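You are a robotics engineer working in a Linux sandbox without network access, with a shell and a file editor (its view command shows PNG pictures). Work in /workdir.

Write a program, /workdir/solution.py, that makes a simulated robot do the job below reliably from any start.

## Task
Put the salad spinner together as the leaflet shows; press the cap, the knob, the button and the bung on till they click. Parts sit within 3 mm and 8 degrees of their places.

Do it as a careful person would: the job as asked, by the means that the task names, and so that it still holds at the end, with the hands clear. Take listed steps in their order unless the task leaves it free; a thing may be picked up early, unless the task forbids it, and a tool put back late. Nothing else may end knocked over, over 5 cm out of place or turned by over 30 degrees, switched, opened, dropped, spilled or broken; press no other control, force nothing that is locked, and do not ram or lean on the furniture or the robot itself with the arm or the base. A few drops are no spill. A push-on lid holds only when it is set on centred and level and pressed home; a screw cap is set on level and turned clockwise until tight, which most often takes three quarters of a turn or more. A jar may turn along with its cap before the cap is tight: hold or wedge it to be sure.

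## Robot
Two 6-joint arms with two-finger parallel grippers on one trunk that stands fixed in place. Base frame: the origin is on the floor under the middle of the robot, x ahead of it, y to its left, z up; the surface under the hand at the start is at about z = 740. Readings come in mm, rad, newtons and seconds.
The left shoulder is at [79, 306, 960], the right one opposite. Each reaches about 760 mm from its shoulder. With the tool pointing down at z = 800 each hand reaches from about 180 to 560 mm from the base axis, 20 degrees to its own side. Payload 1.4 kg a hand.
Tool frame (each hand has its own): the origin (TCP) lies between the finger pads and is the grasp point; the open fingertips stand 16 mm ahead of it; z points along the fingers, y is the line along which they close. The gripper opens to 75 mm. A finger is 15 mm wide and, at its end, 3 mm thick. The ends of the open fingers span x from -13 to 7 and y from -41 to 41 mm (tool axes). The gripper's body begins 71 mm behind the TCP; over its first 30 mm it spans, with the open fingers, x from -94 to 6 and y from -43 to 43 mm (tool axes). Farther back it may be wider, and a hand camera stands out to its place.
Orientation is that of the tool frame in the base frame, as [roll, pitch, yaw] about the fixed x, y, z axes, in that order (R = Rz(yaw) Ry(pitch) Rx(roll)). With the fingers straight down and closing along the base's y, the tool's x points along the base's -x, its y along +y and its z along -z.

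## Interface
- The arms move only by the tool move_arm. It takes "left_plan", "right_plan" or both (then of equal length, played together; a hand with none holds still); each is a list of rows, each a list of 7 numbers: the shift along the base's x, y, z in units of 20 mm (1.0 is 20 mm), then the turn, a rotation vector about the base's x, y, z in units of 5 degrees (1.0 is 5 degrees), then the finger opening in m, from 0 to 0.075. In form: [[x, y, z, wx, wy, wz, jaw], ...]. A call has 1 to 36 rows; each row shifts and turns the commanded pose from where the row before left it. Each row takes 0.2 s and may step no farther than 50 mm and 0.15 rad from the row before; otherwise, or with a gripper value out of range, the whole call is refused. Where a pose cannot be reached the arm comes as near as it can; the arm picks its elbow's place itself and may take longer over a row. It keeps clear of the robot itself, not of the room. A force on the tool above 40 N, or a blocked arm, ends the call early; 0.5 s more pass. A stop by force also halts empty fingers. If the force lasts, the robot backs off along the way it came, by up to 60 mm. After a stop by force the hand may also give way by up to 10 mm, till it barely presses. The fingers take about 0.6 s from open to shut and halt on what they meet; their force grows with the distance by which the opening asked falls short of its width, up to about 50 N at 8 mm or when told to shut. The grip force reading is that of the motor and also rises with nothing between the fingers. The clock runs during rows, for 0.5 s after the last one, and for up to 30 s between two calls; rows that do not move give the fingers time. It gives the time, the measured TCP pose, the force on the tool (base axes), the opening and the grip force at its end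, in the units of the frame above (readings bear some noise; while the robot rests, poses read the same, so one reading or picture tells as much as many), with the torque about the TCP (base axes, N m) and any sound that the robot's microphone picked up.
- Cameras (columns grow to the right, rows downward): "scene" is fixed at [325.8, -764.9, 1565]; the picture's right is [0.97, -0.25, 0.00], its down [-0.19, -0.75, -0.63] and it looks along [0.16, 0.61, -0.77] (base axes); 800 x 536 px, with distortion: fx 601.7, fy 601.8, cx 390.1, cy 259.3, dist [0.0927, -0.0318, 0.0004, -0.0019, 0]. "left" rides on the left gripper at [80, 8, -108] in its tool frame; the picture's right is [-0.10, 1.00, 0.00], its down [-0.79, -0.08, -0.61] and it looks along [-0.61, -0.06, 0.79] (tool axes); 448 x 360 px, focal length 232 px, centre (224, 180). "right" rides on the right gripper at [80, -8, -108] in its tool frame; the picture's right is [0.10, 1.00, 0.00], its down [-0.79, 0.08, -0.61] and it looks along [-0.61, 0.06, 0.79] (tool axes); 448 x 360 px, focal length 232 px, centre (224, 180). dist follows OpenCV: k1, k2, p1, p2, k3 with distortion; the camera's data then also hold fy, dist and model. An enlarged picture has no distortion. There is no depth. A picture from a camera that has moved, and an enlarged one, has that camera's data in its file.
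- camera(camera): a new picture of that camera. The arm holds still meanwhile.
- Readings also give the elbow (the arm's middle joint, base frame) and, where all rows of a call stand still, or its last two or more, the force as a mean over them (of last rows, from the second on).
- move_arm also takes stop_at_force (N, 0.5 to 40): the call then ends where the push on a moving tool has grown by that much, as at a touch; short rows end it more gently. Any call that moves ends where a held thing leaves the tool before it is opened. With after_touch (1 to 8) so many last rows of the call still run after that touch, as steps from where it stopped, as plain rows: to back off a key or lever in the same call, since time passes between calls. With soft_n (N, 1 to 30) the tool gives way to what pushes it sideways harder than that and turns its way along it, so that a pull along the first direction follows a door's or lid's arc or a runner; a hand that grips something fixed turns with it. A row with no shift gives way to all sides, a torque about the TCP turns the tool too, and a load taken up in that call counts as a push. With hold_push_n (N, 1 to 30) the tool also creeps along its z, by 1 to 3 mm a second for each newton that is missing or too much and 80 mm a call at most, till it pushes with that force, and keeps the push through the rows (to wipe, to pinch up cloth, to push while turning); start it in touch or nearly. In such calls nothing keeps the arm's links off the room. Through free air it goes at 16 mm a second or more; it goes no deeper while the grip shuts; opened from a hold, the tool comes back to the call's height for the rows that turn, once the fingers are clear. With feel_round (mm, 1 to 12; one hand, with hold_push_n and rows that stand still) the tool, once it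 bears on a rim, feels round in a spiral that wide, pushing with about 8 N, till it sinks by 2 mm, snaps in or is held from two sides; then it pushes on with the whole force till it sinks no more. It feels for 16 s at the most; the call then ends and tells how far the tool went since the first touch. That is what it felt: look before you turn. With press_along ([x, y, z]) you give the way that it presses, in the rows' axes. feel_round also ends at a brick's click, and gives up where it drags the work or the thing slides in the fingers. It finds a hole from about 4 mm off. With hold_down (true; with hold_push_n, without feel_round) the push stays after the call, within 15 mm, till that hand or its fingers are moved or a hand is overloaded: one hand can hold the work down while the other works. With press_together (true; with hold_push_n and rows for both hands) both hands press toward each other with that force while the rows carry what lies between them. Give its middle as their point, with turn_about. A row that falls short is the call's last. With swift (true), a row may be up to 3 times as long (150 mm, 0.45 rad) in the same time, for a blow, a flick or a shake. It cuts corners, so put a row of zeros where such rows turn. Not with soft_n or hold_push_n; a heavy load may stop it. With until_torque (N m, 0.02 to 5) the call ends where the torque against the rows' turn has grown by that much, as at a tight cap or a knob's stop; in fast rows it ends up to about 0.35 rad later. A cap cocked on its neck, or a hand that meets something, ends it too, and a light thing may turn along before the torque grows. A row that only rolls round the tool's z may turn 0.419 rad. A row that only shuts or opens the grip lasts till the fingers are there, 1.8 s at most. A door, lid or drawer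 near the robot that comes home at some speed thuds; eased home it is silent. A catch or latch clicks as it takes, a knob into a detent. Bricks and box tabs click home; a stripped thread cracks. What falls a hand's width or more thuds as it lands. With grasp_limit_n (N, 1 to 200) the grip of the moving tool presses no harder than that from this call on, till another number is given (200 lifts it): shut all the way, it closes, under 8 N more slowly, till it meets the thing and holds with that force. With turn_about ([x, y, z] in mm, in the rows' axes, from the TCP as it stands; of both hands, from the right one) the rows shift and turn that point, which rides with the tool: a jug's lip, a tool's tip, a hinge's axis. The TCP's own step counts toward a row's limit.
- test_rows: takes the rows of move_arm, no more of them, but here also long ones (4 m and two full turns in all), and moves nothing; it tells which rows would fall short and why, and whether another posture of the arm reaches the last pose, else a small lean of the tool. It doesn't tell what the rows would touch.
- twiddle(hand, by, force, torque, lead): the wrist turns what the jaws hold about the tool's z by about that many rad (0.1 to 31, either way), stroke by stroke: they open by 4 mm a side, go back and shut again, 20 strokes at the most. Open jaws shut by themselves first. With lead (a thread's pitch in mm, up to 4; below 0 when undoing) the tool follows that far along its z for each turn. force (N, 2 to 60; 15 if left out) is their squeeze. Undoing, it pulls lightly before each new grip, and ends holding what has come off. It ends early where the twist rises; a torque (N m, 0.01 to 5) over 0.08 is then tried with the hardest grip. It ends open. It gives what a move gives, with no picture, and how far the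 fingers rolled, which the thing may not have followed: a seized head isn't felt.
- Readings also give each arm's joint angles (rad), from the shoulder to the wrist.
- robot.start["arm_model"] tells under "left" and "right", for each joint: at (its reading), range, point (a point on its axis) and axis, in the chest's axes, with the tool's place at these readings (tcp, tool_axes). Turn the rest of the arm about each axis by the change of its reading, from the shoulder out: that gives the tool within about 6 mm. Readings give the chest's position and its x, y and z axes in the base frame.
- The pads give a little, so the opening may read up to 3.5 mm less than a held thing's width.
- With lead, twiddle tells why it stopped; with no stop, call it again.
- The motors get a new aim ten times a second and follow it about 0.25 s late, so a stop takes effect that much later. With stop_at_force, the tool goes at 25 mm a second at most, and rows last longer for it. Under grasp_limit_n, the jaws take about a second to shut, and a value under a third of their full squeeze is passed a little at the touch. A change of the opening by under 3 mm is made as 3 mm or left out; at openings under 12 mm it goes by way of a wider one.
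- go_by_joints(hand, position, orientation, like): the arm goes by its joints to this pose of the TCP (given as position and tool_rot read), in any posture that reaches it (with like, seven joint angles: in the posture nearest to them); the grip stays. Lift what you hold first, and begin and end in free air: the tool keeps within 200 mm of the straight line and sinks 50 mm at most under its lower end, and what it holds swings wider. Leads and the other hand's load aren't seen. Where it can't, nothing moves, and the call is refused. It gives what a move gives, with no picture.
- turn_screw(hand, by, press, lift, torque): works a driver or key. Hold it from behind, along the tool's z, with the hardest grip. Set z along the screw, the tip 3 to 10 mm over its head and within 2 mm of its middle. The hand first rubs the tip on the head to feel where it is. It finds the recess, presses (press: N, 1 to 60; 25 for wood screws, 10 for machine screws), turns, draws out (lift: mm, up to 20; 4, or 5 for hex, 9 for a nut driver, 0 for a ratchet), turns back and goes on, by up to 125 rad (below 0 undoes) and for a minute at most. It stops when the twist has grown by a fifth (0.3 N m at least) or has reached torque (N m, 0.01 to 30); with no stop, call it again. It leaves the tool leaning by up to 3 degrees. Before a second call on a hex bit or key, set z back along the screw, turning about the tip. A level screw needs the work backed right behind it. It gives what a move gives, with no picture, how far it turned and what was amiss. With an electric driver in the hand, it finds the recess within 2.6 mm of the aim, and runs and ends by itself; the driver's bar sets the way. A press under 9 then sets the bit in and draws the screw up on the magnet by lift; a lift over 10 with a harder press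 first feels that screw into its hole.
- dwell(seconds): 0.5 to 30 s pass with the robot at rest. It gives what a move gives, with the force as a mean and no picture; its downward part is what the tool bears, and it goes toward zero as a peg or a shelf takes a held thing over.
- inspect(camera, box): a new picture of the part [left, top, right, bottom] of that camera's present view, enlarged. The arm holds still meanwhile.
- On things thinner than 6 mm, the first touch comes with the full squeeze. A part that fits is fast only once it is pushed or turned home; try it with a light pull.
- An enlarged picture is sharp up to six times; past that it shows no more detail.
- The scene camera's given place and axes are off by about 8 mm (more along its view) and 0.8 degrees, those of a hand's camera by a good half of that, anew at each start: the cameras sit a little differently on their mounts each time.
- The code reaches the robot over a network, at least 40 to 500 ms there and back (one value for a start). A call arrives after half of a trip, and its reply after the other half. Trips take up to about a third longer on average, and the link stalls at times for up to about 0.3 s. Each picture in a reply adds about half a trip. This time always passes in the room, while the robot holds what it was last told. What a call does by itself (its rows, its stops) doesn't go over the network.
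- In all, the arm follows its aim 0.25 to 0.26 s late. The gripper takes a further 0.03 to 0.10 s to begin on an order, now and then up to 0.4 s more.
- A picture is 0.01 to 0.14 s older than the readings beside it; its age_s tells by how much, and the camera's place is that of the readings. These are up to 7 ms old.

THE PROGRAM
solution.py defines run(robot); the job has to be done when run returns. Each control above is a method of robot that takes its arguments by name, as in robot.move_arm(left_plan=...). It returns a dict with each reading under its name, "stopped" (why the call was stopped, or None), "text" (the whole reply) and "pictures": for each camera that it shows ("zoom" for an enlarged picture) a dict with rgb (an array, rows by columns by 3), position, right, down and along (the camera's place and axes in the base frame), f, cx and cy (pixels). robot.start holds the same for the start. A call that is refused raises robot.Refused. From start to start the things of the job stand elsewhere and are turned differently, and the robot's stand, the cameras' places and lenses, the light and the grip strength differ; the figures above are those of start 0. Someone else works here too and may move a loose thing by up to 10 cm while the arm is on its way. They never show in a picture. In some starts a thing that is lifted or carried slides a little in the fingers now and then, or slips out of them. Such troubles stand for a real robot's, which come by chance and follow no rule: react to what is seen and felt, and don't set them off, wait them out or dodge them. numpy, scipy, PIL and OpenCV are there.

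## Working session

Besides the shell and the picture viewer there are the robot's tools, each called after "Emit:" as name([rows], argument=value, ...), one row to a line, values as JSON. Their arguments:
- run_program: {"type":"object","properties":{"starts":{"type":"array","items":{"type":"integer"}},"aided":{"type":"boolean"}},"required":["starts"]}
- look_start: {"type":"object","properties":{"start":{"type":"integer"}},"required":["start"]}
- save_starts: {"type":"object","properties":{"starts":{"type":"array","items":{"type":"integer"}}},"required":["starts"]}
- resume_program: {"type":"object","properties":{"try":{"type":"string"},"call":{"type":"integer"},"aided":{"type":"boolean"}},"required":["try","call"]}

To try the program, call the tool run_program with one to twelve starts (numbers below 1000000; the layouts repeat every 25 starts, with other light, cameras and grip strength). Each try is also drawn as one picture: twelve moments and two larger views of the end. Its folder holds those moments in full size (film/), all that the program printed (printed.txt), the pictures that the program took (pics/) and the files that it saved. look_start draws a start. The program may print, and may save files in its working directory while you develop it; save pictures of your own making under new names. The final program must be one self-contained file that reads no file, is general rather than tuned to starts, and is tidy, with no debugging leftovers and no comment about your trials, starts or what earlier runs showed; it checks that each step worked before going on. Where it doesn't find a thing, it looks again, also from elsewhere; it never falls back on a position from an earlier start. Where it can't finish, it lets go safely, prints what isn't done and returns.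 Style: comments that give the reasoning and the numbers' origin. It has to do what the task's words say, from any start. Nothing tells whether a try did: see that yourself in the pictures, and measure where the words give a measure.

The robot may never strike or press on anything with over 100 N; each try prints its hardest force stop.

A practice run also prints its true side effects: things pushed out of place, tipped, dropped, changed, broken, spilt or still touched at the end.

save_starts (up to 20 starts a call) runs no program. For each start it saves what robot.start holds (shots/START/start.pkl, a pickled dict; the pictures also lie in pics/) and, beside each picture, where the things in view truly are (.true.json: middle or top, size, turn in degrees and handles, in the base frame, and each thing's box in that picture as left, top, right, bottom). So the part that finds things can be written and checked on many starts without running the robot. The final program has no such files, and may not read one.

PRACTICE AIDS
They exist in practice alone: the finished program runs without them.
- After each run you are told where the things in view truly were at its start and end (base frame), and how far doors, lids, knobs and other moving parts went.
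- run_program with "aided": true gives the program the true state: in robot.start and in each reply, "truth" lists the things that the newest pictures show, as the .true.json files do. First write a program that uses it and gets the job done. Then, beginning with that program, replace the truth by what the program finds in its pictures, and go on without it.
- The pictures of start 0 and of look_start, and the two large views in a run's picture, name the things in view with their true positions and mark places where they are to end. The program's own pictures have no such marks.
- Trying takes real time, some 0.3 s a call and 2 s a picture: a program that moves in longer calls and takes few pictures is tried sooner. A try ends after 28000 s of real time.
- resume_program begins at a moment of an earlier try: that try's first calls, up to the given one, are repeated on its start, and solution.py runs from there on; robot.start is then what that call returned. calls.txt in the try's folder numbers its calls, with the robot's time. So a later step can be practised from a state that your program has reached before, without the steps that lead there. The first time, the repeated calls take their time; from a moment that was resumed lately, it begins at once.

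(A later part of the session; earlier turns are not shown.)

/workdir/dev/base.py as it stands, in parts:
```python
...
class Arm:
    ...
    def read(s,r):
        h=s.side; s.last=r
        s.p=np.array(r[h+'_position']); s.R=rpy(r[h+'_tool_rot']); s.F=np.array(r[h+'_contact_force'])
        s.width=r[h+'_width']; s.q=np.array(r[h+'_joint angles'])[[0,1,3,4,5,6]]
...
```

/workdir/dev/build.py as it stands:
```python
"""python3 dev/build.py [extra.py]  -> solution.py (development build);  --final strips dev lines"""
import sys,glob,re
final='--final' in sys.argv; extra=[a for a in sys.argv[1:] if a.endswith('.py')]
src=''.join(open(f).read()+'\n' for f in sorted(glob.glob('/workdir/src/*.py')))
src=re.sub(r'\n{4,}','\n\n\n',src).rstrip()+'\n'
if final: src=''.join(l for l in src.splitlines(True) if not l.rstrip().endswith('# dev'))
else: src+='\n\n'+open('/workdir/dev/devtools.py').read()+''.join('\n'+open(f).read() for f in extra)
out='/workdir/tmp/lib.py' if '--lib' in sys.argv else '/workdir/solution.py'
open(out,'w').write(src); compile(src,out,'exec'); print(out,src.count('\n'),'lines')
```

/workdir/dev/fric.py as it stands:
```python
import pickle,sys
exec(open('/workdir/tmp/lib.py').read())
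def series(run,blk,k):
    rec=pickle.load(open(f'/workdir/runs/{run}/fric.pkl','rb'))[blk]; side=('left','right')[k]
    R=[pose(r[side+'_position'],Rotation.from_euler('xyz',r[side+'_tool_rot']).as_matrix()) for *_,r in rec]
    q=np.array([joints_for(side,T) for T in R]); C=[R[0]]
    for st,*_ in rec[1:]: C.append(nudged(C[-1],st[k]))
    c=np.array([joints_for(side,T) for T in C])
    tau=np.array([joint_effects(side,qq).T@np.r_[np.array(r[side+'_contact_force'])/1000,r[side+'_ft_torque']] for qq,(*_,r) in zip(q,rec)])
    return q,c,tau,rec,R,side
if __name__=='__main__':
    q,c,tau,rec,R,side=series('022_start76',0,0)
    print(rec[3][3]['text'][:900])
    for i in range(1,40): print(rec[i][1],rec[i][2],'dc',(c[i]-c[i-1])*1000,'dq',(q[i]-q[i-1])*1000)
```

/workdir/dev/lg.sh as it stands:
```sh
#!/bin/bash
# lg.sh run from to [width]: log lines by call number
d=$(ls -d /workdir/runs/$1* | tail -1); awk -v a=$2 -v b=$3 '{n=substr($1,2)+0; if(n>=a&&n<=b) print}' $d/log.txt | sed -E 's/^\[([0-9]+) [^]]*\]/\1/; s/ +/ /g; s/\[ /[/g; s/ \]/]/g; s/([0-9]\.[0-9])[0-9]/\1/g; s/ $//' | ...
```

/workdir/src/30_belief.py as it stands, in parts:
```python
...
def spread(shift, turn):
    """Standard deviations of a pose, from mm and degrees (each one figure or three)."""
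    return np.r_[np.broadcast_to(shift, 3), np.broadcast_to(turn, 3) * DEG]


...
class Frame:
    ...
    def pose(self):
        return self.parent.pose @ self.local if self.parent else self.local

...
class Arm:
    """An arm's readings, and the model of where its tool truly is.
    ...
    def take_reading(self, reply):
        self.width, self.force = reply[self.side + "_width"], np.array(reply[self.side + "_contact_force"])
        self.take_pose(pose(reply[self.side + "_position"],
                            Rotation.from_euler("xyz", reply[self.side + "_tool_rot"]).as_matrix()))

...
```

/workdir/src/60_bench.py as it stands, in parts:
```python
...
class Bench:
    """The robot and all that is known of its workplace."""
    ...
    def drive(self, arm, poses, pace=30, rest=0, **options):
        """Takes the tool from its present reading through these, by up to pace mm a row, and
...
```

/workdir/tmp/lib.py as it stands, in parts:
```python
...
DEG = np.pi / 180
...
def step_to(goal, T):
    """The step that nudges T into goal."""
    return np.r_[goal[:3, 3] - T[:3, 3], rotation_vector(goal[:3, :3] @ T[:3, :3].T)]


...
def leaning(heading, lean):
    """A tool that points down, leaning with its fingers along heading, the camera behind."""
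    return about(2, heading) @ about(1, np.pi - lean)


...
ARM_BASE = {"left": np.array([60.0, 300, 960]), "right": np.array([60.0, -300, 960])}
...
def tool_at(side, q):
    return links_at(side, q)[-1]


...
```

```bash
cd /workdir && ls runs; dev/lg.sh 023_start77 0 9999 150 | grep -E "=====|TROUBLE|hindr|WORK|ENTRY|CAUGHT|at grasp"; cat runs/023_start77/printed.txt; tail -3 runs/023_start77/log.txt | cut -c1-200
```

```text
001_start0
004_start0
005_start1
006_start1
007_start26
007_start30
007_start5
008_start1
009_start1
010_start1
011_start1
012_start1
012_start7
013_start1
014_start1
015_start26
016_start26
017_start26
018_start50
018_start52
018_start53
018_start60
018_start63
018_start73
019_start52
019_start57
019_start60
019_start62
019_start67
019_start74
020_start76
020_start77
021_start76
021_start77
022_start76
022_start77
023_start76
023_start77
023_start85
023_start91
57 hindrance here 5.04315716046707 ['sun', 'planet', 'planet', 'planet', 'collar', 'knob', 'cap', 'plunger']
57 ===== basket left from [569. 345. 786.] t0 lean 10>10 w 18 drop 0.0 cost 0.6/0.6
66 at grasp, off [0.2 0.3 -0.4 -0.2 0.0 -0.2]
94 ENTRY FAILED
119 ===== plate left from [321. 214. 785.] t0 lean 15>15 w 12 drop 0.0 cost 0.3/0.3
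130 at grasp, off [0.0 -0.2 0.0 -0.2 -0.1 0.1]
165 CAUGHT
173 ===== lid right from [477. -329. 761.] t0 lean 15>15 w 5 drop 0.0 cost 0.5/0.5
185 at grasp, off [-0.6 0.2 -0.3 0.0 0.1 -0.0]
249 ===== sun right from [563. -148. 758.] t0 lean 30>30 w 18.8 drop 2.0 cost 0.9/0.9
260 at grasp, off [-0.0 -0.3 -0.1 -0.1 -0.1 0.0]
298 CAUGHT
305 CAUGHT
323 ===== planet left from [262. -152. 759.] t0 lean 10>10 w 14 drop 1.0 cost 2.4/2.4
337 at grasp, off [-0.1 2.2 -1.8 0.3 0.1 -0.3]
364 ENTRY FAILED
387 ===== planet right from [480. -174. 757.] t0 lean 10>10 w 14 drop 1.0 cost 1.1/1.1
398 at grasp, off [-0.4 -0.2 -0.1 -0.0 -0.1 -0.0]
429 ===== planet right from [404. -178. 757.] t0 lean 35>35 w 14 drop 1.0 cost 0.7/0.7
438 at grasp, off [0.6 -0.4 -0.0 -0.1 0.2 -0.0]
468 ===== wheel right from [294. -395. 769.] t0 lean 15>15 w 24 drop 1.0 cost 1.5/1.5
478 at grasp, off [-0.3 0.7 -0.1 0.1 0.1 -0.3]
520 ===== collar right from [335. -240. 753.] t0 lean 10>10 w 22 drop 2.0 cost 1.7/1.7
531 at grasp, off [-0.0 0.1 0.0 0.0 -0.1 0.2]
566 ===== cap left from [290. -220. 756.] t0 lean 25>25 w 24 drop 0.0 cost 1.0/1.0
580 at grasp, off [-1.1 1.3 -1.0 0.6 0.4 -0.1]
617 ===== knob REST [352.9 370.2 759.4] t90 left from [536. 56. 751.] t85 lean 38>30 w 22.8 drop 0.0 cost 4.2/12.2
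631 at grasp, off [0.0 -0.6 -0.9 -0.1 -0.2 0.0]
643 ===== knob left from [375. 378. 759.] t84 lean 29>54 w 22.8 drop 0.0 cost 1.6/1.6
655 at grasp, off [2.3 0.2 -0.5 0.2 -0.5 0.2]
703 ===== plunger left from [490. 140. 760.] t0 lean 20>20 w 12 drop 5.0 cost 1.9/1.9
715 at grasp, off [0.1 0.1 0.6 -0.0 0.0 0.1]
749 ENTRY FAILED
770 ===== button left from [299. 436. 757.] t28 lean 14>15 w 30 drop 0.0 cost 0.5/0.5
784 at grasp, off [0.0 1.1 1.2 0.0 0.2 -0.3]
819 ENTRY FAILED
842 ENTRY FAILED
861 ENTRY FAILED
888 ===== bung left from [260. 364. 760.] t0 lean 20>20 w 12.6 drop 0.0 cost 1.9/1.9
900 at grasp, off [-0.1 -0.1 -0.0 0.0 0.3 0.2]
903 TROUBLE the fingers did not get the bung
903 ===== bung left from [260. 364. 760.] t0 lean 25>25 w 12.6 drop 0.0 cost 1.9/1.9
915 at grasp, off [0.3 -0.1 0.0 -0.2 -0.2 -0.1]
918 TROUBLE the fingers did not get the bung
918 ===== bung left from [261. 363. 760.] t1 lean 25>25 w 12.6 drop 0.0 cost 1.9/1.9
929 at grasp, off [-0.7 -0.4 -0.2 0.1 -0.3 0.1]
962 ENTRY FAILED
Fitting the bung: the fingers did not get the bung.
Fitting the bung: the fingers did not get the bung.
Not fitted: plate.
[1002 1409s r2423] move l 36 [-314.55  647.07  143.43] -> [  76.1  561.1 1039.7] F [-0.6  0.6  1.2] w 20.6 0.2 
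[1003 1410s r2424] move l 3 [ -8.22  -2.37 -35.52] -> [  68.8  558.7 1003.9] F [0.3 1.6 0.7] w 20.6 0.1 
[1005 1417s r2429] move r 27 [-315.51 -243.32   74.95] -> [  79.9 -549.6 1006. ] F [-0.5 -1.9  1.5] w 75.0 0.0 
```

```bash
cd /workdir && dev/lg.sh 023_start76 928 1063 150 | grep -v "fit " | head -120
```

```text
928 seen at [0.0 -0.0 -0.0] slant 0.2 doubt 0.2
928 truth [([461.0, 119.0, 861.0], 0, [850.0, 873.0])] [([458.0, 46.0, 790.0], 0, [740.0, 840.0])]
928 ===== bung left from [360. 464. 758.] t1 lean 14>15 w 12.6 drop 0.0 cost 1.3/1.3
930 move l 18 [-99.1 360.4 -107.9] -> [360.4 474.1 805.9] F [0.8 -0.2 0.8] w 30.7 0.0
934 move l 2 [1.3 -1.3 -15.3] -> [362.8 472.1 789.8] F [-0.3 0. 2.3] w 30.7 0.0
936 move l 2 [-0.3 -2.7 -6.1] -> [363.1 470.5 784.3] F [-0.4 0.7 0.9] w 30.7 0.0
937 move l 2 [-0.0 0.1 -5.1] -> [362.4 469.8 778.] F [-2.6 -1.3 2.3] w 30.7 0.0
938 move l 2 [2.7 0.7 4.0] -> [364.5 472.1 779.7] F [1.6 1.4 -0.8] w 30.7 0.1
939 move l 2 [-7.3 -2.2 -1.3] -> [361.4 469.9 779.8] F [2.1 0.7 -0.6] w 30.7 0.0
940 move l 1 [2.3 1.3 -2.5] -> [362. 470.1 777.8] F [-2.1 -1.6 0.5] w 30.7 0.0
940 at grasp, off [0.9 0.4 1.1 0.0 -0.2 -0.2]
941 move l 2 [0. 0. 0.] -> [363.8 471.7 778.4] F [-1.5 -0.7 2.1] w 11.6 57.1
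942 move l 6 [1.1 0.5 24.9] -> [362.6 471.2 799.5] F [0.6 0.7 -1.7] w 11.6 57.0
943 in hand [-1.1 -0.0 -0.5 -0.1 -0.6 0.0]
945 move l 31 [81.3 -503.2 151.2] -> [442.3 -29.1 952.1] F [3.3 -3.4 0.7] w 11.6 57.0
948 move l 7 [6.1 -2.3 -0.9] -> [451.9 -37. 947.] F [2.8 -2.3 0.2] w 11.6 56.9
948 steer 66.7 at [0.1 -0.6 63.1] slant 0.4 doubt 1.6
950 seen at [-3.7 3.8 59.5] slant 0.8 doubt 0.4
951 move l 7 [7.2 -6.3 -13.0] -> [457.2 -40.9 941.] F [0.7 0.8 0.] w 11.6 57.1
951 steer 47.5 at [3.2 -2.0 53.3] slant 0.2 doubt 0.5
952 move l 7 [-2.7 2.0 -7.2] -> [452.8 -36.8 930.7] F [4.2 -3.4 0.7] w 11.6 56.8
952 steer 41.4 at [-1.4 1.9 43.3] slant 0.1 doubt 0.6
953 move l 7 [-1.7 4.0 7.5] -> [454.2 -36.6 941.9] F [-5.6 3.2 -2.1] w 11.6 56.6
955 seen at [1.9 0.2 57.7] slant 0.5 doubt 0.3
956 move l 2 [0.1 -4.6 3.7] -> [451.4 -37.2 940.1] F [4.8 -3.6 1.1] w 11.6 57.3
956 steer 57.8 at [0.4 0.3 56.1] slant 0.3 doubt 0.4
957 move l 6 [-0.1 -0.2 -12.] -> [451.3 -38.1 928.8] F [5.4 -4.2 1.1] w 11.6 57.0
957 steer 44.1 at [0.4 -0.4 44.8] slant 0.3 doubt 0.5
958 move l 6 [-0.2 0.5 -12.] -> [451. -37. 917.3] F [4.7 -3.5 0.9] w 11.6 56.7
958 steer 32.9 at [-0.2 0.1 33.4] slant 0.4 doubt 0.5
959 move l 6 [0.3 -0.1 -12.] -> [451.8 -37.2 905.8] F [3.5 -2.8 0.9] w 11.6 57.0
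959 steer 21.5 at [0.3 -0.3 22.0] slant 0.4 doubt 0.6
960 move l 3 [-0.2 0.3 -11.7] -> [450.9 -36.3 893.8] F [5.2 -3.3 1.1] w 11.6 57.0
960 steer 10.3 at [-0.6 0.4 10.2] slant 0.2 doubt 0.6
962 seen at [0.2 0.3 10.1] slant 0.3 doubt 0.3
964 move r 24 [330.9 393.5 -54.3] -> [417.6 -160. 949.1] F [-0.7 0.2 1.] w 74.9 0.2
968 seen at [0.3 0.5 10.1] slant 0.4 doubt 0.1
969 move l 1 [-0.6 -0.9 -1.6] -> [450.3 -37.6 892.9] F [3.4 -3.3 0.6] w 11.6 57.1
969 steer 8.5 at [0.4 -0.0 9.4] slant 0.4 doubt 0.2
972 seen at [0.3 0.5 8.9] slant 0.4 doubt 0.1
973 move l 1 [-0.2 -0.5 -2.] -> [449.8 -37.9 891.] F [4.3 -4.7 0.4] w 11.6 56.7
973 steer 6.9 at [0.2 -0.0 7.5] slant 0.4 doubt 0.2
974 move l 1 [-0.1 -0.0 -1.5] -> [449.8 -37.9 890.6] F [4.7 -3.9 1.9] w 11.6 57.1
974 steer 5.6 at [0.2 -0.0 7.1] slant 0.5 doubt 0.3
975 move l 1 [-0.2 0.1 -2.] -> [450. -37.9 889.6] F [3.5 -2.8 2.3] w 11.6 57.0
975 steer 5.2 at [0.3 -0.1 6.1] slant 0.5 doubt 0.3
976 move l 1 [-0.3 0.2 -2.] -> [449.7 -38.4 888.4] F [3.5 -3.5 4.1] w 11.6 56.7
976 steer 4.2 at [0.2 -0.5 4.9] slant 0.6 doubt 0.3
977 move l 1 [-0.2 0.5 -2.] -> [449.6 -38.3 887.8] F [3.5 -2.2 6.1] w 11.6 57.3
977 steer 3.0 at [0.1 -0.4 4.3] slant 0.7 doubt 0.3
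978 move l 1 [-0.1 0.4 -2.] -> [449.6 -37.9 886.7] F [1.5 -2.2 8.2] w 11.6 57.3
978 steer 2.4 at [-0.0 -0.3 3.2] slant 0.8 doubt 0.3
981 seen at [0.0 0.0 4.7] slant 0.8 doubt 0.2
982 move l 1 [-0.0 -0.0 -2.] -> [449.8 -37.1 886.2] F [1.8 -1.2 9.4] w 11.6 56.8
982 steer 2.7 at [0.0 0.0 4.1] slant 1.1 doubt 0.3
983 move l 2 [-4.2 1.1 -5.4] -> [450.2 -37. 884.9] F [-4.2 3. 8.] w 11.6 57.0
983 steer 2.1 at [0.1 0.1 3.0] slant 0.3 doubt 0.4
984 move l 2 [2.6 -2.5 -3.0] -> [450.2 -37.6 882.6] F [1.2 -0.8 13.9] w 11.6 57.1
984 steer 1.1 at [0. -0.5 0.8] slant 0.1 doubt 0.4
987 seen at [0.0 -0.3 0.8] slant 0.3 doubt 0.2
988 move l 2 [0.5 -0.2 2.2] -> [450.2 -37.9 880.9] F [0.9 -0.8 8.8] w 11.6 57.0
988 steer -1.7 at [0.6 -0.8 0.3] slant 0.3 doubt 0.2
989 move l 1 [-0.6 0.8 -2.5] -> [449.8 -38. 880.4] F [1.4 -0.5 12.6] w 11.6 56.6
989 steer -2.1 at [0.5 -0.8 -0.2] slant 0.3 doubt 0.3
990 move l 1 [-0.5 0.8 -2.5] -> [450. -37.1 880.] F [1.5 -1. 15.5] w 11.6 57.1
990 steer -2.7 at [0.4 -0.5 -0.7] slant 0.7 doubt 0.3
991 move l 1 [-0.4 0.5 -2.5] -> [450. -37.1 879.4] F [-0.7 -1.1 17.5] w 11.6 56.5
991 steer -3.2 at [0.5 -0.5 -1.3] slant 0.9 doubt 0.4
992 move l 1 [-0.5 0.5 -2.5] -> [450. -36.8 879.] F [-0.8 -0.8 19.9] w 11.6 57.2
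992 steer -3.9 at [0.6 -0.3 -1.8] slant 1.2 doubt 0.4
993 move l 3 [-2.6 4.0 -6.1] -> [449.1 -37.8 877.6] F [-2.8 2.2 21.5] w 11.6 56.8
993 steer -4.3 at [-0.0 -0.4 -2.9] slant 0.3 doubt 0.4
994 move l 3 [3.4 -2.4 1.1] -> [449.3 -37.5 877.6] F [-1.7 1.8 23.9] w 11.6 57.1
994 steer -5.4 at [0.0 -0.5 -3.0] slant 0.5 doubt 0.4
995 move l 1 [-0.0 0.5 -2.5] -> [449.6 -37.3 877.2] F [-3.6 2.6 23.8] w 11.6 57.4
995 steer -5.5 at [0.2 -0.5 -3.4] slant 0.5 doubt 0.4
996 move l 1 [-0.2 0.5 -2.5] -> [448.7 -35.6 875.1] F [-1.6 0.9 26.5] w 11.6 56.9
996 steer -5.9 at [-1.2 0.5 -5.4] slant 0.4 doubt 0.5
997 move l 3 [-2.7 2.3 7.0] -> [450.1 -36.4 878.2] F [-2.2 -0.3 20.4] w 11.6 57.0
998 move l 2 [0. 0. 6.] -> [449.9 -36.9 879.4] F [-3.8 1.9 11.6] w 11.6 56.9
999 move l 2 [0. 0. 4.6] -> [450.1 -37. 880.5] F [-3.3 2.3 5.2] w 11.6 57.0
1000 move l 1 [0. 0. 2.0] -> [450.1 -37. 880.9] F [-3. 2.6 3.6] w 11.6 56.8
1003 seen at [-0.0 0.0 -0.0] slant 0.3 doubt 0.2
1004 move l 2 [2.7 -2.4 -3.5] -> [450.3 -37.4 880.4] F [1.5 -1. 12.8] w 11.6 57.0
1004 steer -2.6 at [0.3 -0.2 -0.3] slant 0.6 doubt 0.3
1005 move l 1 [-0.3 0.2 -2.1] -> [450.4 -36.7 879.8] F [0.5 -2.4 15.8] w 11.6 56.7
1005 steer -2.9 at [0.1 -0.1 -1.0] slant 0.2 doubt 0.3
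1006 move l 1 [-0.1 0.1 -2.5] -> [450.4 -36.4 879.3] F [0. -0.9 17.] w 11.6 57.1
1006 steer -3.5 at [0.1 0.1 -1.5] slant 0.2 doubt 0.3
1007 move l 1 [-0.1 -0.1 -2.5] -> [449.9 -36.9 878.6] F [-0.9 -0.5 19.5] w 11.6 56.9
1007 steer -4.1 at [0.1 0.0 -2.2] slant 0.1 doubt 0.4
1008 move l 1 [-0.1 -0.1 -2.5] -> [449.6 -37.2 878.] F [-4.3 3.4 19.4] w 11.6 56.7
1008 steer -4.8 at [0.0 0.1 -2.8] slant 0.2 doubt 0.4
1009 move l 1 [-0.0 -0.1 -2.5] -> [449.5 -36.7 877.5] F [-1.8 0.2 23.9] w 11.6 56.8
1009 steer -5.3 at [-0.1 0.3 -3.3] slant 0.1 doubt 0.4
1010 move l 2 [-0.3 0.1 -6.5] -> [449.3 -36. 874.1] F [-5.6 2.2 27.2] w 11.6 57.0
1010 steer -5.9 at [-0.9 0.8 -6.5] slant 0.7 doubt 0.4
1011 move l 6 [-2.2 1.8 11.8] -> [449.5 -37.1 878.5] F [-3.3 2.3 15.8] w 11.6 57.0
1012 move l 2 [0. 0. 6.] -> [449.9 -37.2 879.9] F [-3.8 1.7 8.8] w 11.6 56.8
1013 move l 1 [0. 0. 3.5] -> [450. -37.4 881.] F [-3.5 2.9 4.5] w 11.6 56.9
1014 move l 1 [0. 0. 1.8] -> [450.2 -37.3 881.4] F [-2.9 2.3 1.6] w 11.6 56.8
1017 seen at [-0.0 0.0 -0.0] slant 0.7 doubt 0.2
1018 move l 2 [0. 0. 0.] -> [450.6 -37.4 882.1] F [2.9 -3. 4.3] w 20.8 1.5
1019 move l 3 [-0.9 2.4 17.3] -> [445. -31.4 894.3] F [-4.5 3.4 -0.5] w 20.5 0.1
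1022 seen at [0.0 0.0 -0.0] slant 0.4 doubt 0.1
1023 move l 3 [-0.6 1.9 13.8] -> [444.4 -29.5 908.1] F [-3.4 2.6 -1.4] w 20.5 0.1
1024 move l 2 [0. 0. 0.] -> [443.3 -28.9 908.1] F [1.5 -1. 0.9] w 0.0 39.0
1025 move l 2 [9.4 -13.2 -6.6] -> [454.9 -42.5 901.9] F [-3.4 3. -1.4] w 0.0 38.9
1026 move l 6 [1.3 -2.1 -3.6] -> [451.9 -41.6 897.] F [-0.9 0.7 0.3] w 0.0 39.1
1027 move l 2 [0.4 -1.8 -5.4] -> [455.2 -44.8 895.4] F [3.5 -2.2 8.3] w 0.0 38.4
1028 move l 3 [-7.1 7. 1.5] -> [454. -42. 895.6] F [-3.3 3.1 1.9] w 0.0 38.9
1029 move l 2 [3.9 -3.5 -1.7] -> [452.9 -42.1 894.9] F [3. -1.9 7.1] w 0.0 39.0
1029 steer -2.6 at [-0.7 0.6 -0.6] slant 0.7 doubt 0.3
1030 move l 2 [0.2 -0.2 -7.3] -> [452.4 -41.9 893.] F [1.6 -1. 15.] w 0.0 38.6
1030 steer -3.1 at [-1.1 0.8 -2.5] slant 0.6 doubt 0.3
1031 move l 2 [2.0 -1.7 -0.8] -> [453. -42.1 892.8] F [-4.4 3.7 10.9] w 0.0 38.4
1031 steer -5.1 at [-0.8 0.6 -2.5] slant 1.1 doubt 0.3
1032 move l 2 [-0.3 0.3 0.5] -> [452.7 -41.3 893.2] F [0.6 -0.6 16.4] w 0.0 38.4
1032 steer -5.1 at [-1.2 0.5 -2.5] slant 0.2 doubt 0.4
1033 move l 2 [1.8 -1.0 -5.4] -> [453. -41.6 891.6] F [-2.1 1.3 18.2] w 0.0 38.3
```

```bash
cd /workdir && dev/lg.sh 023_start76 459 476 170; dev/lg.sh 023_start76 845 853 170 | grep -v fit;  dev/lg.sh 023_start76 888 895 170 | grep -v fit; cat dev/probe_fric.py; cat dev/fric3.py
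```

```text
459 fit right px5.1 lid m0.9 n487 s0.5 ok d [-0.6 -0.4 0.3] [0.0 -0.0 -0.0]
459 fit right px4.6 planet m0.9 n52 s0.2 ok d [-0.0 -0. -0.1] [0.3 -0.3 -0.]
459 fit scene px3.3 lid m0.7 n769 s0.2 ok d [-0.2 -0.0 0.0] [-0.0 -0.0 -0.0]
459 fit scene px3.3 planet m0.7 n19 s0.4 ok d [-0.2 0.0 0.1] [-0.1 -0.3 -0.0]
459 fit left px3.7 lid m0.8 n755 s0.6 ok d [-0.1 0.0 -0.3] [0.0 0.1 -0.0]
459 fit left px3.8 planet m0.8 n107 s0.2 ok d [-0.1 -0.1 -0.0] [-0.2 0.2 -0.0]
459 seen at [-0.2 0.0 0.0] slant 0.3 doubt 0.1
459 truth [([573.0, -128.0, 757.0], 0, [748.0, 767.0]), ([498.0, -118.0, 757.0], 0, [748.0, 767.0]), ([483.0, 43.0, 853.0], 0, [844.0, 863.0])] [([459.0, 45.0, 790.0], 0,
459 ===== planet left from [495. -115. 757.] t0 lean 40>40 w 14 drop 1.0 cost 1.1/1.1
461 move r 28 [-393.7 -589.4 99.9] -> [84.8 -550.9 1004.6] F [-0.2 -2.8 0.7] w 22.4 0.1
463 move l 19 [-63.2 -295.9 -161.0] -> [484.3 -129.6 809.9] F [0. -0.5 0.4] w 32.0 0.1
466 fit left px5.1 planet m0.9 n157 s5.6 LOOSEALL(m0.4 s5) d [2.9 -1.6 5.0] [-0.7 0.1 -0.4]
466 fit scene planet not visible
466 fit left px5.1 planet m0.9 n157 s0.1 ok d [-0.0 -0. 0.0] [-0.4 0.1 0.1]
466 fit scene planet not visible
467 move l 1 [2.3 -3.6 -8.4] -> [487.4 -131.4 801.8] F [-3.2 4.1 0.6] w 32.0 0.0
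468 fit left px6.5 planet m0.9 n199 s3.9 ok d [-0.3 -1.0 0.5] [-0.2 -0.0 -0.0]
469 move l 2 [0.5 -2.7 -6.2] -> [488.6 -134.3 794.1] F [-2.5 3.1 1.3] w 32.0 0.1
470 move l 2 [0.3 2.7 -2.2] -> [488.1 -135.3 792.3] F [0.5 0.5 0.8] w 32.0 0.1
471 move l 2 [0.3 -1.2 4.6] -> [487.7 -133.4 790.3] F [3.2 -4.7 -0.5] w 32.0 0.0
472 move l 2 [-3.9 -0.8 -0.0] -> [489.3 -135.7 795.2] F [-1.5 3.1 -0.7] w 32.0 0.0
473 move l 3 [-0.8 1.7 -10.0] -> [485.3 -133.3 786.4] F [-2. 3.1 0.8] w 32.0 0.2
473 at grasp, off [1.6 -1.3 3.8 -0.3 -0.3 0.2]
474 move l 2 [0. 0. 0.] -> [487.8 -136. 788.4] F [-2.6 4.2 0.9] w 27.4 57.2
475 move l 2 [0. 0. 0.] -> [486.3 -134. 785.6] F [2.1 -2.2 0.4] w 36.6 0.2
476 move l 3 [-0.1 3.5 28.6] -> [485.9 -133.5 808.1] F [1.1 -0.1 -1.4] w 36.6 0.1
476 TROUBLE the fingers did not get the planet
476 ===== planet right from [497. -116. 758.] t0 lean 45>45 w 14 drop 1.0 cost 1.8/1.8
846 move l 1 [4.7 -1.5 -7.6] -> [616.4 73. 785.] F [2.9 -0.9 -0.7] w 31.4 0.1
848 move l 3 [-1.4 -8.5 -0.4] -> [624.4 65.2 790.4] F [-5.5 2.6 -0.2] w 31.4 0.0
849 move l 6 [0.4 0.1 -10.1] -> [617.8 66.7 773.3] F [5.5 -2.3 -1.5] w 31.4 0.1
850 move l 3 [2.0 2.5 5.8] -> [623.7 65.3 786.] F [-6.5 2.2 0.8] w 31.4 0.1
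851 move l 3 [-0.6 -0.1 -6.0] -> [619.5 67.4 774.3] F [-2.6 0.6 0.2] w 31.4 0.1
852 move l 3 [1.9 0.2 11.2] -> [623.1 65.6 783.4] F [-0.1 0.1 -1.2] w 31.4 0.1
852 at grasp, off [-1.6 1.1 -3.3 -0. 0.3 0.2]
853 move l 2 [0. 0. 0.] -> [624.1 65.7 787.7] F [-2.8 0.8 -0.4] w 9.9 56.8
888 move l 2 [-1.8 -1.0 -18.6] -> [449. 432.5 788.8] F [-0.2 1.2 2.1] w 47.9 0.0
890 move l 2 [3.1 1.3 -5.5] -> [452. 435.4 783.3] F [-0.2 0.2 1.1] w 47.9 0.0
891 move l 3 [-5. 0.1 -7.2] -> [447.8 435.1 776.] F [0.1 -0.4 1.6] w 47.9 0.0
892 move l 2 [4.8 0.0 3.0] -> [451.6 435.5 777.] F [-1.6 -0.3 -0.1] w 47.9 0.1
893 move l 3 [-6.5 -5.0 1.3] -> [447.2 432.4 776.] F [1.5 1.2 -1.9] w 47.9 0.0
894 move l 6 [10.6 3.6 4.2] -> [453.1 434.7 779.7] F [-0.5 -0.7 -1.1] w 47.9 0.1
894 at grasp, off [-2.9 -0.1 -1.8 0.1 0.6 -0.3]
895 move l 2 [0. 0. 0.] -> [454.7 434.7 780.4] F [0.8 0.1 0.2] w 28.7 56.4
def run(robot):
    bench=Bench(robot); rng=np.random.default_rng(int(abs(robot.start['left_position'][1])*10)); data=[]
    for (x,y,z),lean,head in ((430,190,960),15,-15),((520,200,930),35,-10),((330,260,930),0,0):
        for arm in bench.arms:
            s=np.sign(ARM_BASE[arm.side][1]); goal=pose((x,s*y,z))@leaning(s*head*DEG,lean*DEG)
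            bench.drive(arm,[goal],30,1)
        tot=np.zeros((2,6)); rec=[]
        for i in range(70):
            size=rng.choice([0.7,1.5,3,6]); st=np.zeros((2,6))
            for k in range(2):
                st[k,:3]=rng.normal(size=3)*size-0.15*tot[k,:3]
                if rng.random()<.4: st[k,3:]=rng.normal(size=3)*size*.35*DEG-0.15*tot[k,3:]
            if i%10==9: st[:]=0
            tot+=st; n=int(np.ceil(norm(st[:,:3]).max()/4+1e-6)); rest=int(i%3==0)*2
            plans={a.side+'_plan':[[*map(float,st[k]/n/spread(20,5)),.075]]*n+[[0]*6+[.075]]*rest for k,a in enumerate(bench.arms)}
            r=robot.move_arm(**plans)
            rec.append((st,n,rest,{k:v for k,v in r.items() if k not in('pictures','truth')}))
        for a in bench.arms: a.take_reading(r)
        data.append(rec)
    pickle.dump(data,open('fric.pkl','wb'))
exec(open('/workdir/dev/fric.py').read().split("if __name__")[0])
from scipy.optimize import minimize
S=[series(run,blk,k) for run in('022_start76','022_start77') for k in(0,1) for blk in range(3)]
S=[(np.diff(q,axis=0)*1e3,np.diff(c,axis=0)*1e3,np.array([joint_effects(side,x)[:3]/1e3 for x in q[1:]])) for q,c,tau,rec,R,side in S]
def test(d,g,leak,S=S):
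    out=[]
    for dq,dc,J in S:
        lag=np.zeros(6)
        for t in range(len(dq)):
            new=np.clip(lag+dc[t],-d,d); pred=lag+dc[t]-new*leak
            if t>3 and norm(J[t]@dc[t])<6: out.append(J[t]@(dq[t]-pred))
            lag=np.clip(new*leak+g*(pred-dq[t]),-d,d)
    return np.array(out)
d=np.array([1.5,4.5,3.5,10.5,8.5,9.5])
for g in(0,.3,.6,1):
    print(g,[test(d,g,l).std(0) for l in(1,.9)])
f=lambda d,S:(test(np.abs(d),.5,1,S)**2).sum(1).mean()
for sub in(S,S[:3],S[3:6],S[6:9],S[9:]):
    r=minimize(f,d,(sub,),method='Powell',options=dict(maxfev=150)); print(r.x,np.sqrt(r.fun).round(2),np.sqrt(f(d,sub)).round(2),np.sqrt(f(0*d,sub)).round(2))
```

```bash
cd /workdir && cat dev/fric.py; cat dev/fric2.py | head -40; python3 dev/build.py --lib
```

```text
import pickle,sys
exec(open('/workdir/tmp/lib.py').read())
def series(run,blk,k):
    rec=pickle.load(open(f'/workdir/runs/{run}/fric.pkl','rb'))[blk]; side=('left','right')[k]
    R=[pose(r[side+'_position'],Rotation.from_euler('xyz',r[side+'_tool_rot']).as_matrix()) for *_,r in rec]
    q=np.array([joints_for(side,T) for T in R]); C=[R[0]]
    for st,*_ in rec[1:]: C.append(nudged(C[-1],st[k]))
    c=np.array([joints_for(side,T) for T in C])
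    tau=np.array([joint_effects(side,qq).T@np.r_[np.array(r[side+'_contact_force'])/1000,r[side+'_ft_torque']] for qq,(*_,r) in zip(q,rec)])
    return q,c,tau,rec,R,side
if __name__=='__main__':
    q,c,tau,rec,R,side=series('022_start76',0,0)
    print(rec[3][3]['text'][:900])
    for i in range(1,40): print(rec[i][1],rec[i][2],'dc',(c[i]-c[i-1])*1000,'dq',(q[i]-q[i-1])*1000)
exec(open('/workdir/dev/fric.py').read().split("if __name__")[0])
S=[series(run,blk,k) for run in('022_start76','022_start77') for k in(0,1) for blk in range(3)]
def design():
    rows=[]
    for q,c,tau,rec,R,side in S:
        e=c-q; e=e-(np.percentile(e,5,axis=0)+np.percentile(e,95,axis=0))/2
        for t in range(3,len(q)):
            rows.append(dict(dq=(q[t]-q[t-1])*1e3,dc=(c[t]-c[t-1])*1e3,e0=e[t-1]*1e3,e1=e[t]*1e3,pdq=(q[t-1]-q[t-2])*1e3,pdc=(c[t-1]-c[t-2])*1e3,tau0=tau[t-1],tau1=tau[t],J=joint_effects(side,q[t])/1e3,n=rec[t][1],rest=rec[t][2]))
    return {k:np.array([r[k] for r in rows]) for k in rows[0]}
D=design()
tip=lambda d:np.einsum('nij,nj->ni',D['J'][:,:3],d)
small=norm(tip(D['dc']))<5
print('naive tip rms',tip(D['dq']-D['dc'])[small].std(0), small.sum())
for j in range(6):
    best=min((np.std(D['dq'][:,j]-(lambda x:x-np.clip(x,-d,d))(D['e0'][:,j]+D['dc'][:,j])),d) for d in np.arange(0,15,.5))
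    X=np.c_[D['e0'],D['dc'],D['pdc'][:,j]]; w=np.linalg.lstsq(X[small],D['dq'][small,j],rcond=None)[0]
    print(j,'naive',np.std(D['dq'][:,j]-D['dc'][:,j]).round(2),'band',np.round(best,2),'lin',np.std((D['dq'][:,j]-X@w)[small]).round(2),w)
for j in range(6): print(j,'corr e~tau',np.corrcoef(D['e1'][:,j],D['tau1'][:,j])[0,1].round(2),'slope',np.polyfit(D['e1'][:,j]/1e3,D['tau1'][:,j],1))
z=norm(D['dc'])==0; print('no step',np.abs(D['dq'][z]).mean(0))
print('cart err',tip(D['e1']).std(0),'if independent',np.sqrt(((D['J'][:,:3]**2).mean(0)*D['e1'].var(0)).sum(1)))
d=np.array([1.5,4.5,3.5,10.5,8.5,9.5]); x=D['e0']+D['dc']; pred=x-np.clip(x,-d,d); res=D['dq']-pred
print('band tip',tip(res)[small].std(0),'tiny',tip(res)[norm(tip(D['dc']))<2].std(0),'naive tiny',tip(D['dq']-D['dc'])[norm(tip(D['dc']))<2].std(0))
print(np.corrcoef(res.T).round(2))
for r in(0,2): print('rest',r,res[D['rest']==r].std(0))
im=np.full((900,1500,3),255,np.uint8)
for row,(q,c,tau,rec,R,side) in enumerate(S[:3]+S[6:9]):
    e=c-q; e=e-e.mean(0); dq=np.diff(q,axis=0)
    for k,j in enumerate((0,1,2,3)):
        o=np.array([187+375*k,75+150*row]); cv2.rectangle(im,tuple(o-(186,74)),tuple(o+(186,74)),(200,200,200))
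        for a,b,m in zip(q[1:,j]-q[:,j].mean(),e[1:,j],dq[:,j]): cv2.circle(im,(int(o[0]+np.clip(a*1000*3,-180,180)),int(o[1]-np.clip(b*1000*(4 if j==3 else 7),-72,72))),3,(0,0,255) if m>.002 else (255,0,0) if m<-.002 else (190,190,190),-1)
cv2.imwrite('/workdir/tmp/m.png',im)
/workdir/tmp/lib.py 2378 lines
```

```bash
cd /workdir && cat > dev/fric4.py <<'E'
exec(open('/workdir/dev/fric.py').read().split("if __name__")[0])
q,c,tau,rec,R,side=series('022_start76',1,0)
print(rec[3][3]['text'][:1200])
np.set_printoptions(precision=1,suppress=True,linewidth=200,formatter={'float':lambda v:f'{v:6.1f}'})
e=c-q; e-=np.median(e,axis=0)
for i in range(1,45): print(rec[i][1],rec[i][2],f"{rec[i][3]['time']-rec[i-1][3]['time']:.2f}",'dc',(c[i]-c[i-1])[1:5]*1000,'dq',(q[i]-q[i-1])[1:5]*1000,'e',e[i,1:5]*1000,'tau',tau[i,1:5]*[10,10,100,100])
E
python3 dev/fric4.py
```

```text
time: 93.6
left_position: [513.5, 204.7, 932.9]
left_tool_rot: [3.14, 0.604, 2.979]
left_contact_force: [-2.0, 0.2, -0.2]
left_mean force: [-1.36, 0.45, -0.99]
left_ft_torque: [-0.01, 0.04, -0.01]
left_width: 74.9
left_finger_force: 0.1
left_joint angles: [0.215, 0.372, 0.0, 1.639, 0.527, 1.602, 0.044]
left_elbow: [172.9, 275.0, 1206.0]
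right_position: [537.2, -193.4, 931.9]
right_tool_rot: [3.115, 0.613, -2.951]
right_contact_force: [-0.7, 0.7, 0.3]
right_mean force: [-0.84, 0.35, -0.15]
right_ft_torque: [0.02, -0.02, -0.04]
right_width: 74.9
right_finger_force: 0.0
right_joint angles: [0.213, 0.463, 0.0, 1.517, 0.548, 1.557, 0.019]
right_elbow: [195.0, -271.0, 1196.2]
left joints allow a turn about the tool's z of: [2.094, -2.094]
right joints allow a turn about the tool's z of: [2.094, -2.094]
chest position: [-0.1, 0.1, 960.0]
chest axes: [[1.0, 0.0, 0.0], [0.0, 1.0, 0.0], [0.0, 0.0, 1.0]]
3 0 1.20 dc [  31.6  -55.7   44.0    1.2] dq [  29.9  -51.9   21.1   -2.2] e [   7.5   -4.8   17.8   -4.6] tau [   4.3   11.4   76.2   -7.6]
4 0 1.60 dc [ -65.2   76.0  -32.1    9.3] dq [ -50.8   63.7   -2.1    3.2] e [  -6.9    7.4  -12.2    1.5] tau [   5.1   -5.2  -65.5   -1.4]
1 2 1.20 dc [   5.6   -4.9   -0.7    1.6] dq [   1.0    0.2   -3.3    0.6] e [  -2.4    2.3   -9.6    2.5] tau [   1.8    6.5   50.0    5.6]
4 0 1.50 dc [  -8.9   12.8   -4.1    5.6] dq [  -4.5    7.4   -3.1    2.8] e [  -6.8    7.7  -10.6    5.3] tau [  -6.2  -14.4  -92.3    5.1]
1 0 0.80 dc [   5.5   -6.0    0.5   -2.1] dq [   0.9   -0.5   -0.4   -0.7] e [  -2.3    2.2   -9.6    3.9] tau [   0.7    1.1   10.3    8.8]
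3 2 1.60 dc [ -19.1   23.9   -4.8    0.1] dq [ -18.9   24.0   -5.1    0.1] e [  -2.5    2.0   -9.3    3.9] tau [  -4.0  -13.6  -96.6   19.9]
2 0 1.10 dc [   4.6   -3.2    3.6    5.7] dq [   0.4    2.7   -3.1    0.3] e [   1.7   -3.8   -2.6    9.2] tau [  -3.9  -12.3  -83.4    3.2]
1 0 0.80 dc [   1.0   -8.4    7.5   -1.0] dq [   0.2   -3.2   -2.0   -0.9] e [   2.4   -9.1    6.9    9.1] tau [   6.1    8.5   45.2  -11.4]
1 2 1.30 dc [   0.0    0.0    0.0    0.0] dq [   0.2   -1.1    0.9    0.0] e [   2.2   -8.0    6.0    9.0] tau [   7.7    8.0   33.7    3.2]
2 0 1.00 dc [  34.3  -40.8   14.4  -15.9] dq [  23.6  -38.6    4.0   -1.4] e [  12.9  -10.1   16.4   -5.4] tau [   3.3   11.8   82.4   -1.9]
1 0 0.80 dc [  -0.8    2.3   -2.2   -3.4] dq [   7.9  -11.4    7.8   -5.0] e [   4.2    3.6    6.4   -3.8] tau [   3.2   11.6   83.5    8.3]
2 2 1.50 dc [   8.4    3.0  -16.7    9.5] dq [   6.2    1.8    0.8    1.9] e [   6.4    4.8  -11.1    3.8] tau [  -4.3   -3.1   -4.2   -5.4]
1 0 0.80 dc [   2.6   -3.8   -0.0   -4.5] dq [   4.9   -2.9   -1.0   -1.0] e [   4.1    3.9  -10.2    0.3] tau [   4.3   12.8   94.2   -1.4]
2 0 1.00 dc [ -17.6   35.9  -47.7   52.5] dq [ -11.3   38.7  -46.3   36.9] e [  -2.2    1.1  -11.5   15.9] tau [  -0.9   -9.5  -72.1    4.2]
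3 2 1.70 dc [ -15.8   25.7   -9.9    0.2] dq [ -13.3   21.1  -12.5    9.4] e [  -4.7    5.7   -8.9    6.7] tau [   1.2   -8.8  -75.1    7.0]
5 0 1.60 dc [  52.9 -114.8   61.8   -4.9] dq [  43.1 -108.7   39.3   -2.4] e [   5.1   -0.4   13.5    4.2] tau [   4.4    9.5   61.8   -4.8]
1 0 1.00 dc [  -9.3   18.2  -10.2   -8.7] dq [  -0.4   10.5    5.8   -1.4] e [  -3.8    7.3   -2.6   -3.0] tau [   3.3   -6.2  -68.1    4.7]
2 2 1.40 dc [  -2.9  -10.4   13.3   -3.0] dq [  -3.2   -1.0    0.2   -2.9] e [  -3.6   -2.0   10.5   -3.2] tau [   3.1   -2.0  -32.5   12.7]
1 0 0.80 dc [   0.0    0.0    0.0    0.0] dq [   0.2   -1.1    0.9    0.0] e [  -3.8   -0.9    9.6   -3.2] tau [   6.1    3.5    2.6   10.9]
1 0 0.90 dc [  -8.8   27.0  -38.8    3.3] dq [  -8.1   16.5  -11.3    0.8] e [  -4.5    9.6  -17.8   -0.6] tau [   0.6   -3.1  -27.0    7.3]
2 2 1.40 dc [  -4.4   19.8  -15.3    2.4] dq [  -3.4   19.1  -19.7   -0.5] e [  -5.5   10.2  -13.5    2.2] tau [  -1.3   -9.2  -70.5   -1.4]
3 0 1.30 dc [  -8.8   12.2   -3.5   -7.0] dq [ -10.3   16.9   -4.6   -1.4] e [  -4.0    5.5  -12.3   -3.3] tau [  -1.3  -10.6  -83.8   -0.3]
1 0 0.80 dc [  -4.4    1.7    6.7    3.9] dq [  -5.2    2.3    2.2    0.2] e [  -3.2    4.9   -7.8    0.4] tau [   0.5  -10.1  -84.2   10.9]
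2 2 1.40 dc [ -11.7   40.4  -32.5  -17.5] dq [ -10.5   37.3  -27.8   -8.7] e [  -4.4    8.0  -12.5   -8.4] tau [  -3.4  -13.2  -92.6    1.4]
4 0 1.50 dc [ -43.2   57.0  -13.7   -9.4] dq [ -41.5   57.6  -15.5  -10.3] e [  -6.1    7.4  -10.7   -7.5] tau [  -1.9  -11.9  -86.3    3.3]
1 0 0.80 dc [   9.3  -19.4   10.1   -1.8] dq [   1.6   -9.3    0.7   -1.7] e [   1.6   -2.7   -1.2   -7.6] tau [   5.7    8.5   46.4   -4.0]
1 2 1.20 dc [   4.0   -1.3   -2.7    3.8] dq [   1.7   -4.5   -2.9   -3.5] e [   3.9    0.5   -1.0   -0.3] tau [   2.2   11.3   86.0    4.0]
1 0 0.90 dc [   0.3    5.0   -9.9    7.0] dq [  -0.7    4.6   -3.9   -1.6] e [   4.8    0.9   -7.1    8.3] tau [  -6.3   -7.1  -29.6  -10.2]
1 0 0.80 dc [   0.0    0.0    0.0    0.0] dq [   0.5   -0.3   -1.3    0.5] e [   4.3    1.2   -5.8    7.8] tau [  -3.0    0.1   15.0   10.5]
1 2 1.20 dc [   9.3  -19.0   18.9  -12.5] dq [   8.1  -18.6    1.6   -0.2] e [   5.5    0.8   11.5   -4.5] tau [   5.2   13.9   91.8   -0.1]
2 0 1.10 dc [   7.1   21.1  -28.3    1.1] dq [   5.0   22.5  -11.3   -2.5] e [   7.6   -0.6   -5.4   -0.9] tau [  -5.5   -2.5    4.2   -1.8]
2 0 1.10 dc [  -0.5   -3.0   13.8    6.3] dq [   0.4    0.6   -0.9    1.7] e [   6.7   -4.2    9.2    3.6] tau [   5.6   10.5   62.9    8.9]
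1 2 1.30 dc [   6.4   -9.8    3.4   -0.1] dq [   3.8   -4.7   -1.1   -0.7] e [   9.4   -9.3   13.7    4.2] tau [   2.8   10.9   77.2    9.2]
2 0 1.00 dc [ -13.9   20.2   -6.3    0.3] dq [  -4.3   12.5    0.7    2.2] e [  -0.2   -1.6    6.7    2.3] tau [  -3.0  -12.4  -88.3   11.7]
1 0 0.80 dc [   4.1    0.3   -4.4   -0.3] dq [   0.8    0.1    0.1   -0.1] e [   3.1   -1.4    2.1    2.1] tau [  -3.7   -5.5  -28.8   -3.7]
1 2 1.30 dc [ -10.4   17.8  -31.3   -0.3] dq [  -2.6    7.2  -14.5   -1.9] e [  -4.7    9.2  -14.7    3.7] tau [  -2.0   -9.2  -64.4   -7.0]
2 0 1.10 dc [  -4.7  -11.8   14.4  -15.6] dq [  -7.0   -1.2    1.3   -2.9] e [  -2.4   -1.4   -1.6   -9.0] tau [   6.4    3.8    4.9   -3.1]
1 0 0.80 dc [   4.1  -11.2   13.3    4.7] dq [   1.5   -9.5    1.1   -3.6] e [   0.1   -3.1   10.6   -0.7] tau [   3.7    5.8   31.3    7.4]
1 2 1.30 dc [   0.0    0.0    0.0    0.0] dq [  -0.1   -3.9    4.0   -0.1] e [   0.3    0.8    6.5   -0.6] tau [   6.8    8.9   44.0    4.5]
1 0 0.80 dc [   1.1    0.4   -1.5    0.4] dq [   0.2   -0.3    0.0    1.0] e [   1.1    1.5    5.0   -1.2] tau [   3.8    6.6   37.6   -4.8]
1 0 0.80 dc [   5.9  -11.0    5.1    1.2] dq [   1.8   -8.7    2.0   -1.7] e [   5.2   -0.8    8.1    1.6] tau [   1.9   10.2   74.0   19.8]
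1 2 1.30 dc [   2.8   -8.6   20.3   27.4] dq [   1.6   -7.9   16.7   19.7] e [   6.4   -1.5   11.7    9.4] tau [   2.7   11.0   77.2    0.4]
4 0 1.40 dc [  56.8  -71.2   19.3    0.3] dq [  55.4  -67.0   16.4    5.1] e [   7.8   -5.6   14.6    4.5] tau [   3.5   12.3   86.7   -3.3]
1 0 0.80 dc [  -2.4   -4.9    7.3    1.2] dq [   0.4   -9.1    8.6   -0.7] e [   5.0   -1.5   13.3    6.4] tau [   1.9   10.8   79.6   -0.0]
```

```bash
cd /workdir && cat > dev/probe_fric2.py <<'E'
def run(robot):
    bench=Bench(robot); data=[]
    for (x,y,z),lean,head in ((440,150,900),20,-20),((640,130,890),45,-18):
        for arm in bench.arms:
            s=np.sign(ARM_BASE[arm.side][1]); goal=pose((x,s*y,z))@leaning(s*head*DEG,lean*DEG)
            Arm.LAG=0*Arm.LAG; bench.drive(arm,[goal],30,1)
        qs=[a.q.copy() for a in bench.arms]; rec=[]
        def go(dq):
            plans={}
            for k,a in enumerate(bench.arms):
                st=step_to(tool_at(a.side,qs[k]+dq),tool_at(a.side,qs[k])); qs[k]=qs[k]+dq
                plans[a.side+'_plan']=[[*map(float,st/spread(20,5)),.075]]
            r=robot.move_arm(**plans)
            for a in bench.arms: a.take_reading(r)
            rec.append((dq,[a.q.copy() for a in bench.arms],[a.force for a in bench.arms],r['time']))
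        go(np.zeros(6))
        for j,u in (1,.002),(2,.002),(3,.004),(4,.004),(0,.001):
            e=np.eye(6)[j]*u
            for m in [6,0,0]+[1]*3+[-1]*10+[0]+[8,0,0,-8,0,0,1,1,1,1,0]: go(m*e)
        data.append(rec)
    pickle.dump(data,open('fric.pkl','wb'))
E
python3 dev/build.py dev/probe_fric2.py
```

```text
/workdir/solution.py 2400 lines
```

Emit:
run_program(starts=[76], aided=true)

```text
start 76: the program ran to its end; ended at 251 s after 286 calls; force stops 0; side effects: none; picture: runs/024_start76/film.png
truly, at the start (base frame, mm): spinner bowl middle [508.0, 40.0, 790.0], turned -90.0 degrees; spinner basket middle [586.0, 380.0, 787.0], turned -90.0 degrees; drive plate middle [430.0, 256.0, 785.0], turned -90.0 degrees; spinner lid middle [570.0, -283.0, 761.0], turned -90.0 degrees; small gear middle [617.0, -115.0, 757.0], turned 20.0 degrees; planet gear middle [573.0, -128.0, 757.0], turned -90.0 degrees; planet gear middle [498.0, -118.0, 757.0], turned -8.0 degrees; planet gear middle [428.0, -91.0, 757.0], turned 43.0 degrees; crank wheel middle [386.0, -325.0, 768.0], turned 119.0 degrees; spacer collar middle [433.0, -208.0, 752.0], turned -90.0 degrees; brake plunger middle [623.0, 69.0, 751.0], turned 112.0 degrees; centre cap middle [373.0, -142.0, 755.0], turned -52.0 degrees; crank knob middle [638.0, 160.0, 754.0], turned -140.0 degrees; brake button middle [453.0, 428.0, 759.0], turned -90.0 degrees; bung middle [367.0, 460.0, 759.0], turned -176.0 degrees; gear board middle [508.0, -238.0, 744.0], turned -90.0 degrees
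truly, at the end (base frame, mm): spinner bowl middle [508.0, 40.0, 790.0], turned -90.0 degrees; spinner basket middle [586.0, 380.0, 787.0], turned -90.0 degrees; drive plate middle [430.0, 256.0, 785.0], turned -90.0 degrees; spinner lid middle [570.0, -283.0, 761.0], turned -90.0 degrees; small gear middle [617.0, -115.0, 757.0], turned 20.0 degrees; planet gear middle [428.0, -91.0, 757.0], turned 43.0 degrees; crank wheel middle [386.0, -325.0, 768.0], turned 119.0 degrees; spacer collar middle [433.0, -208.0, 752.0], turned -90.0 degrees; brake plunger middle [623.0, 69.0, 751.0], turned 112.0 degrees; crank knob middle [638.0, 160.0, 754.0], turned -140.0 degrees; brake button middle [453.0, 428.0, 759.0], turned -90.0 degrees; bung middle [367.0, 460.0, 759.0], turned -176.0 degrees; spinner leaflet middle [824.0, -36.0, 873.0], turned -80.0 degrees; gear board middle [508.0, -238.0, 744.0], turned -90.0 degrees; basket board middle [508.0, 318.0, 744.0], turned -90.0 degrees; blue t-shirt middle [699.0, -517.0, 772.0], its own corners (two of the hem, then the upper outer ends) [[704.0, -596.0, 741.0], [695.0, -524.0, 741.0], [797.0, -467.0, 741.0], [622.0, -571.0, 741.0]], the middle of its top edge [721.0, -433.0, 745.0], 20% lying open
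```

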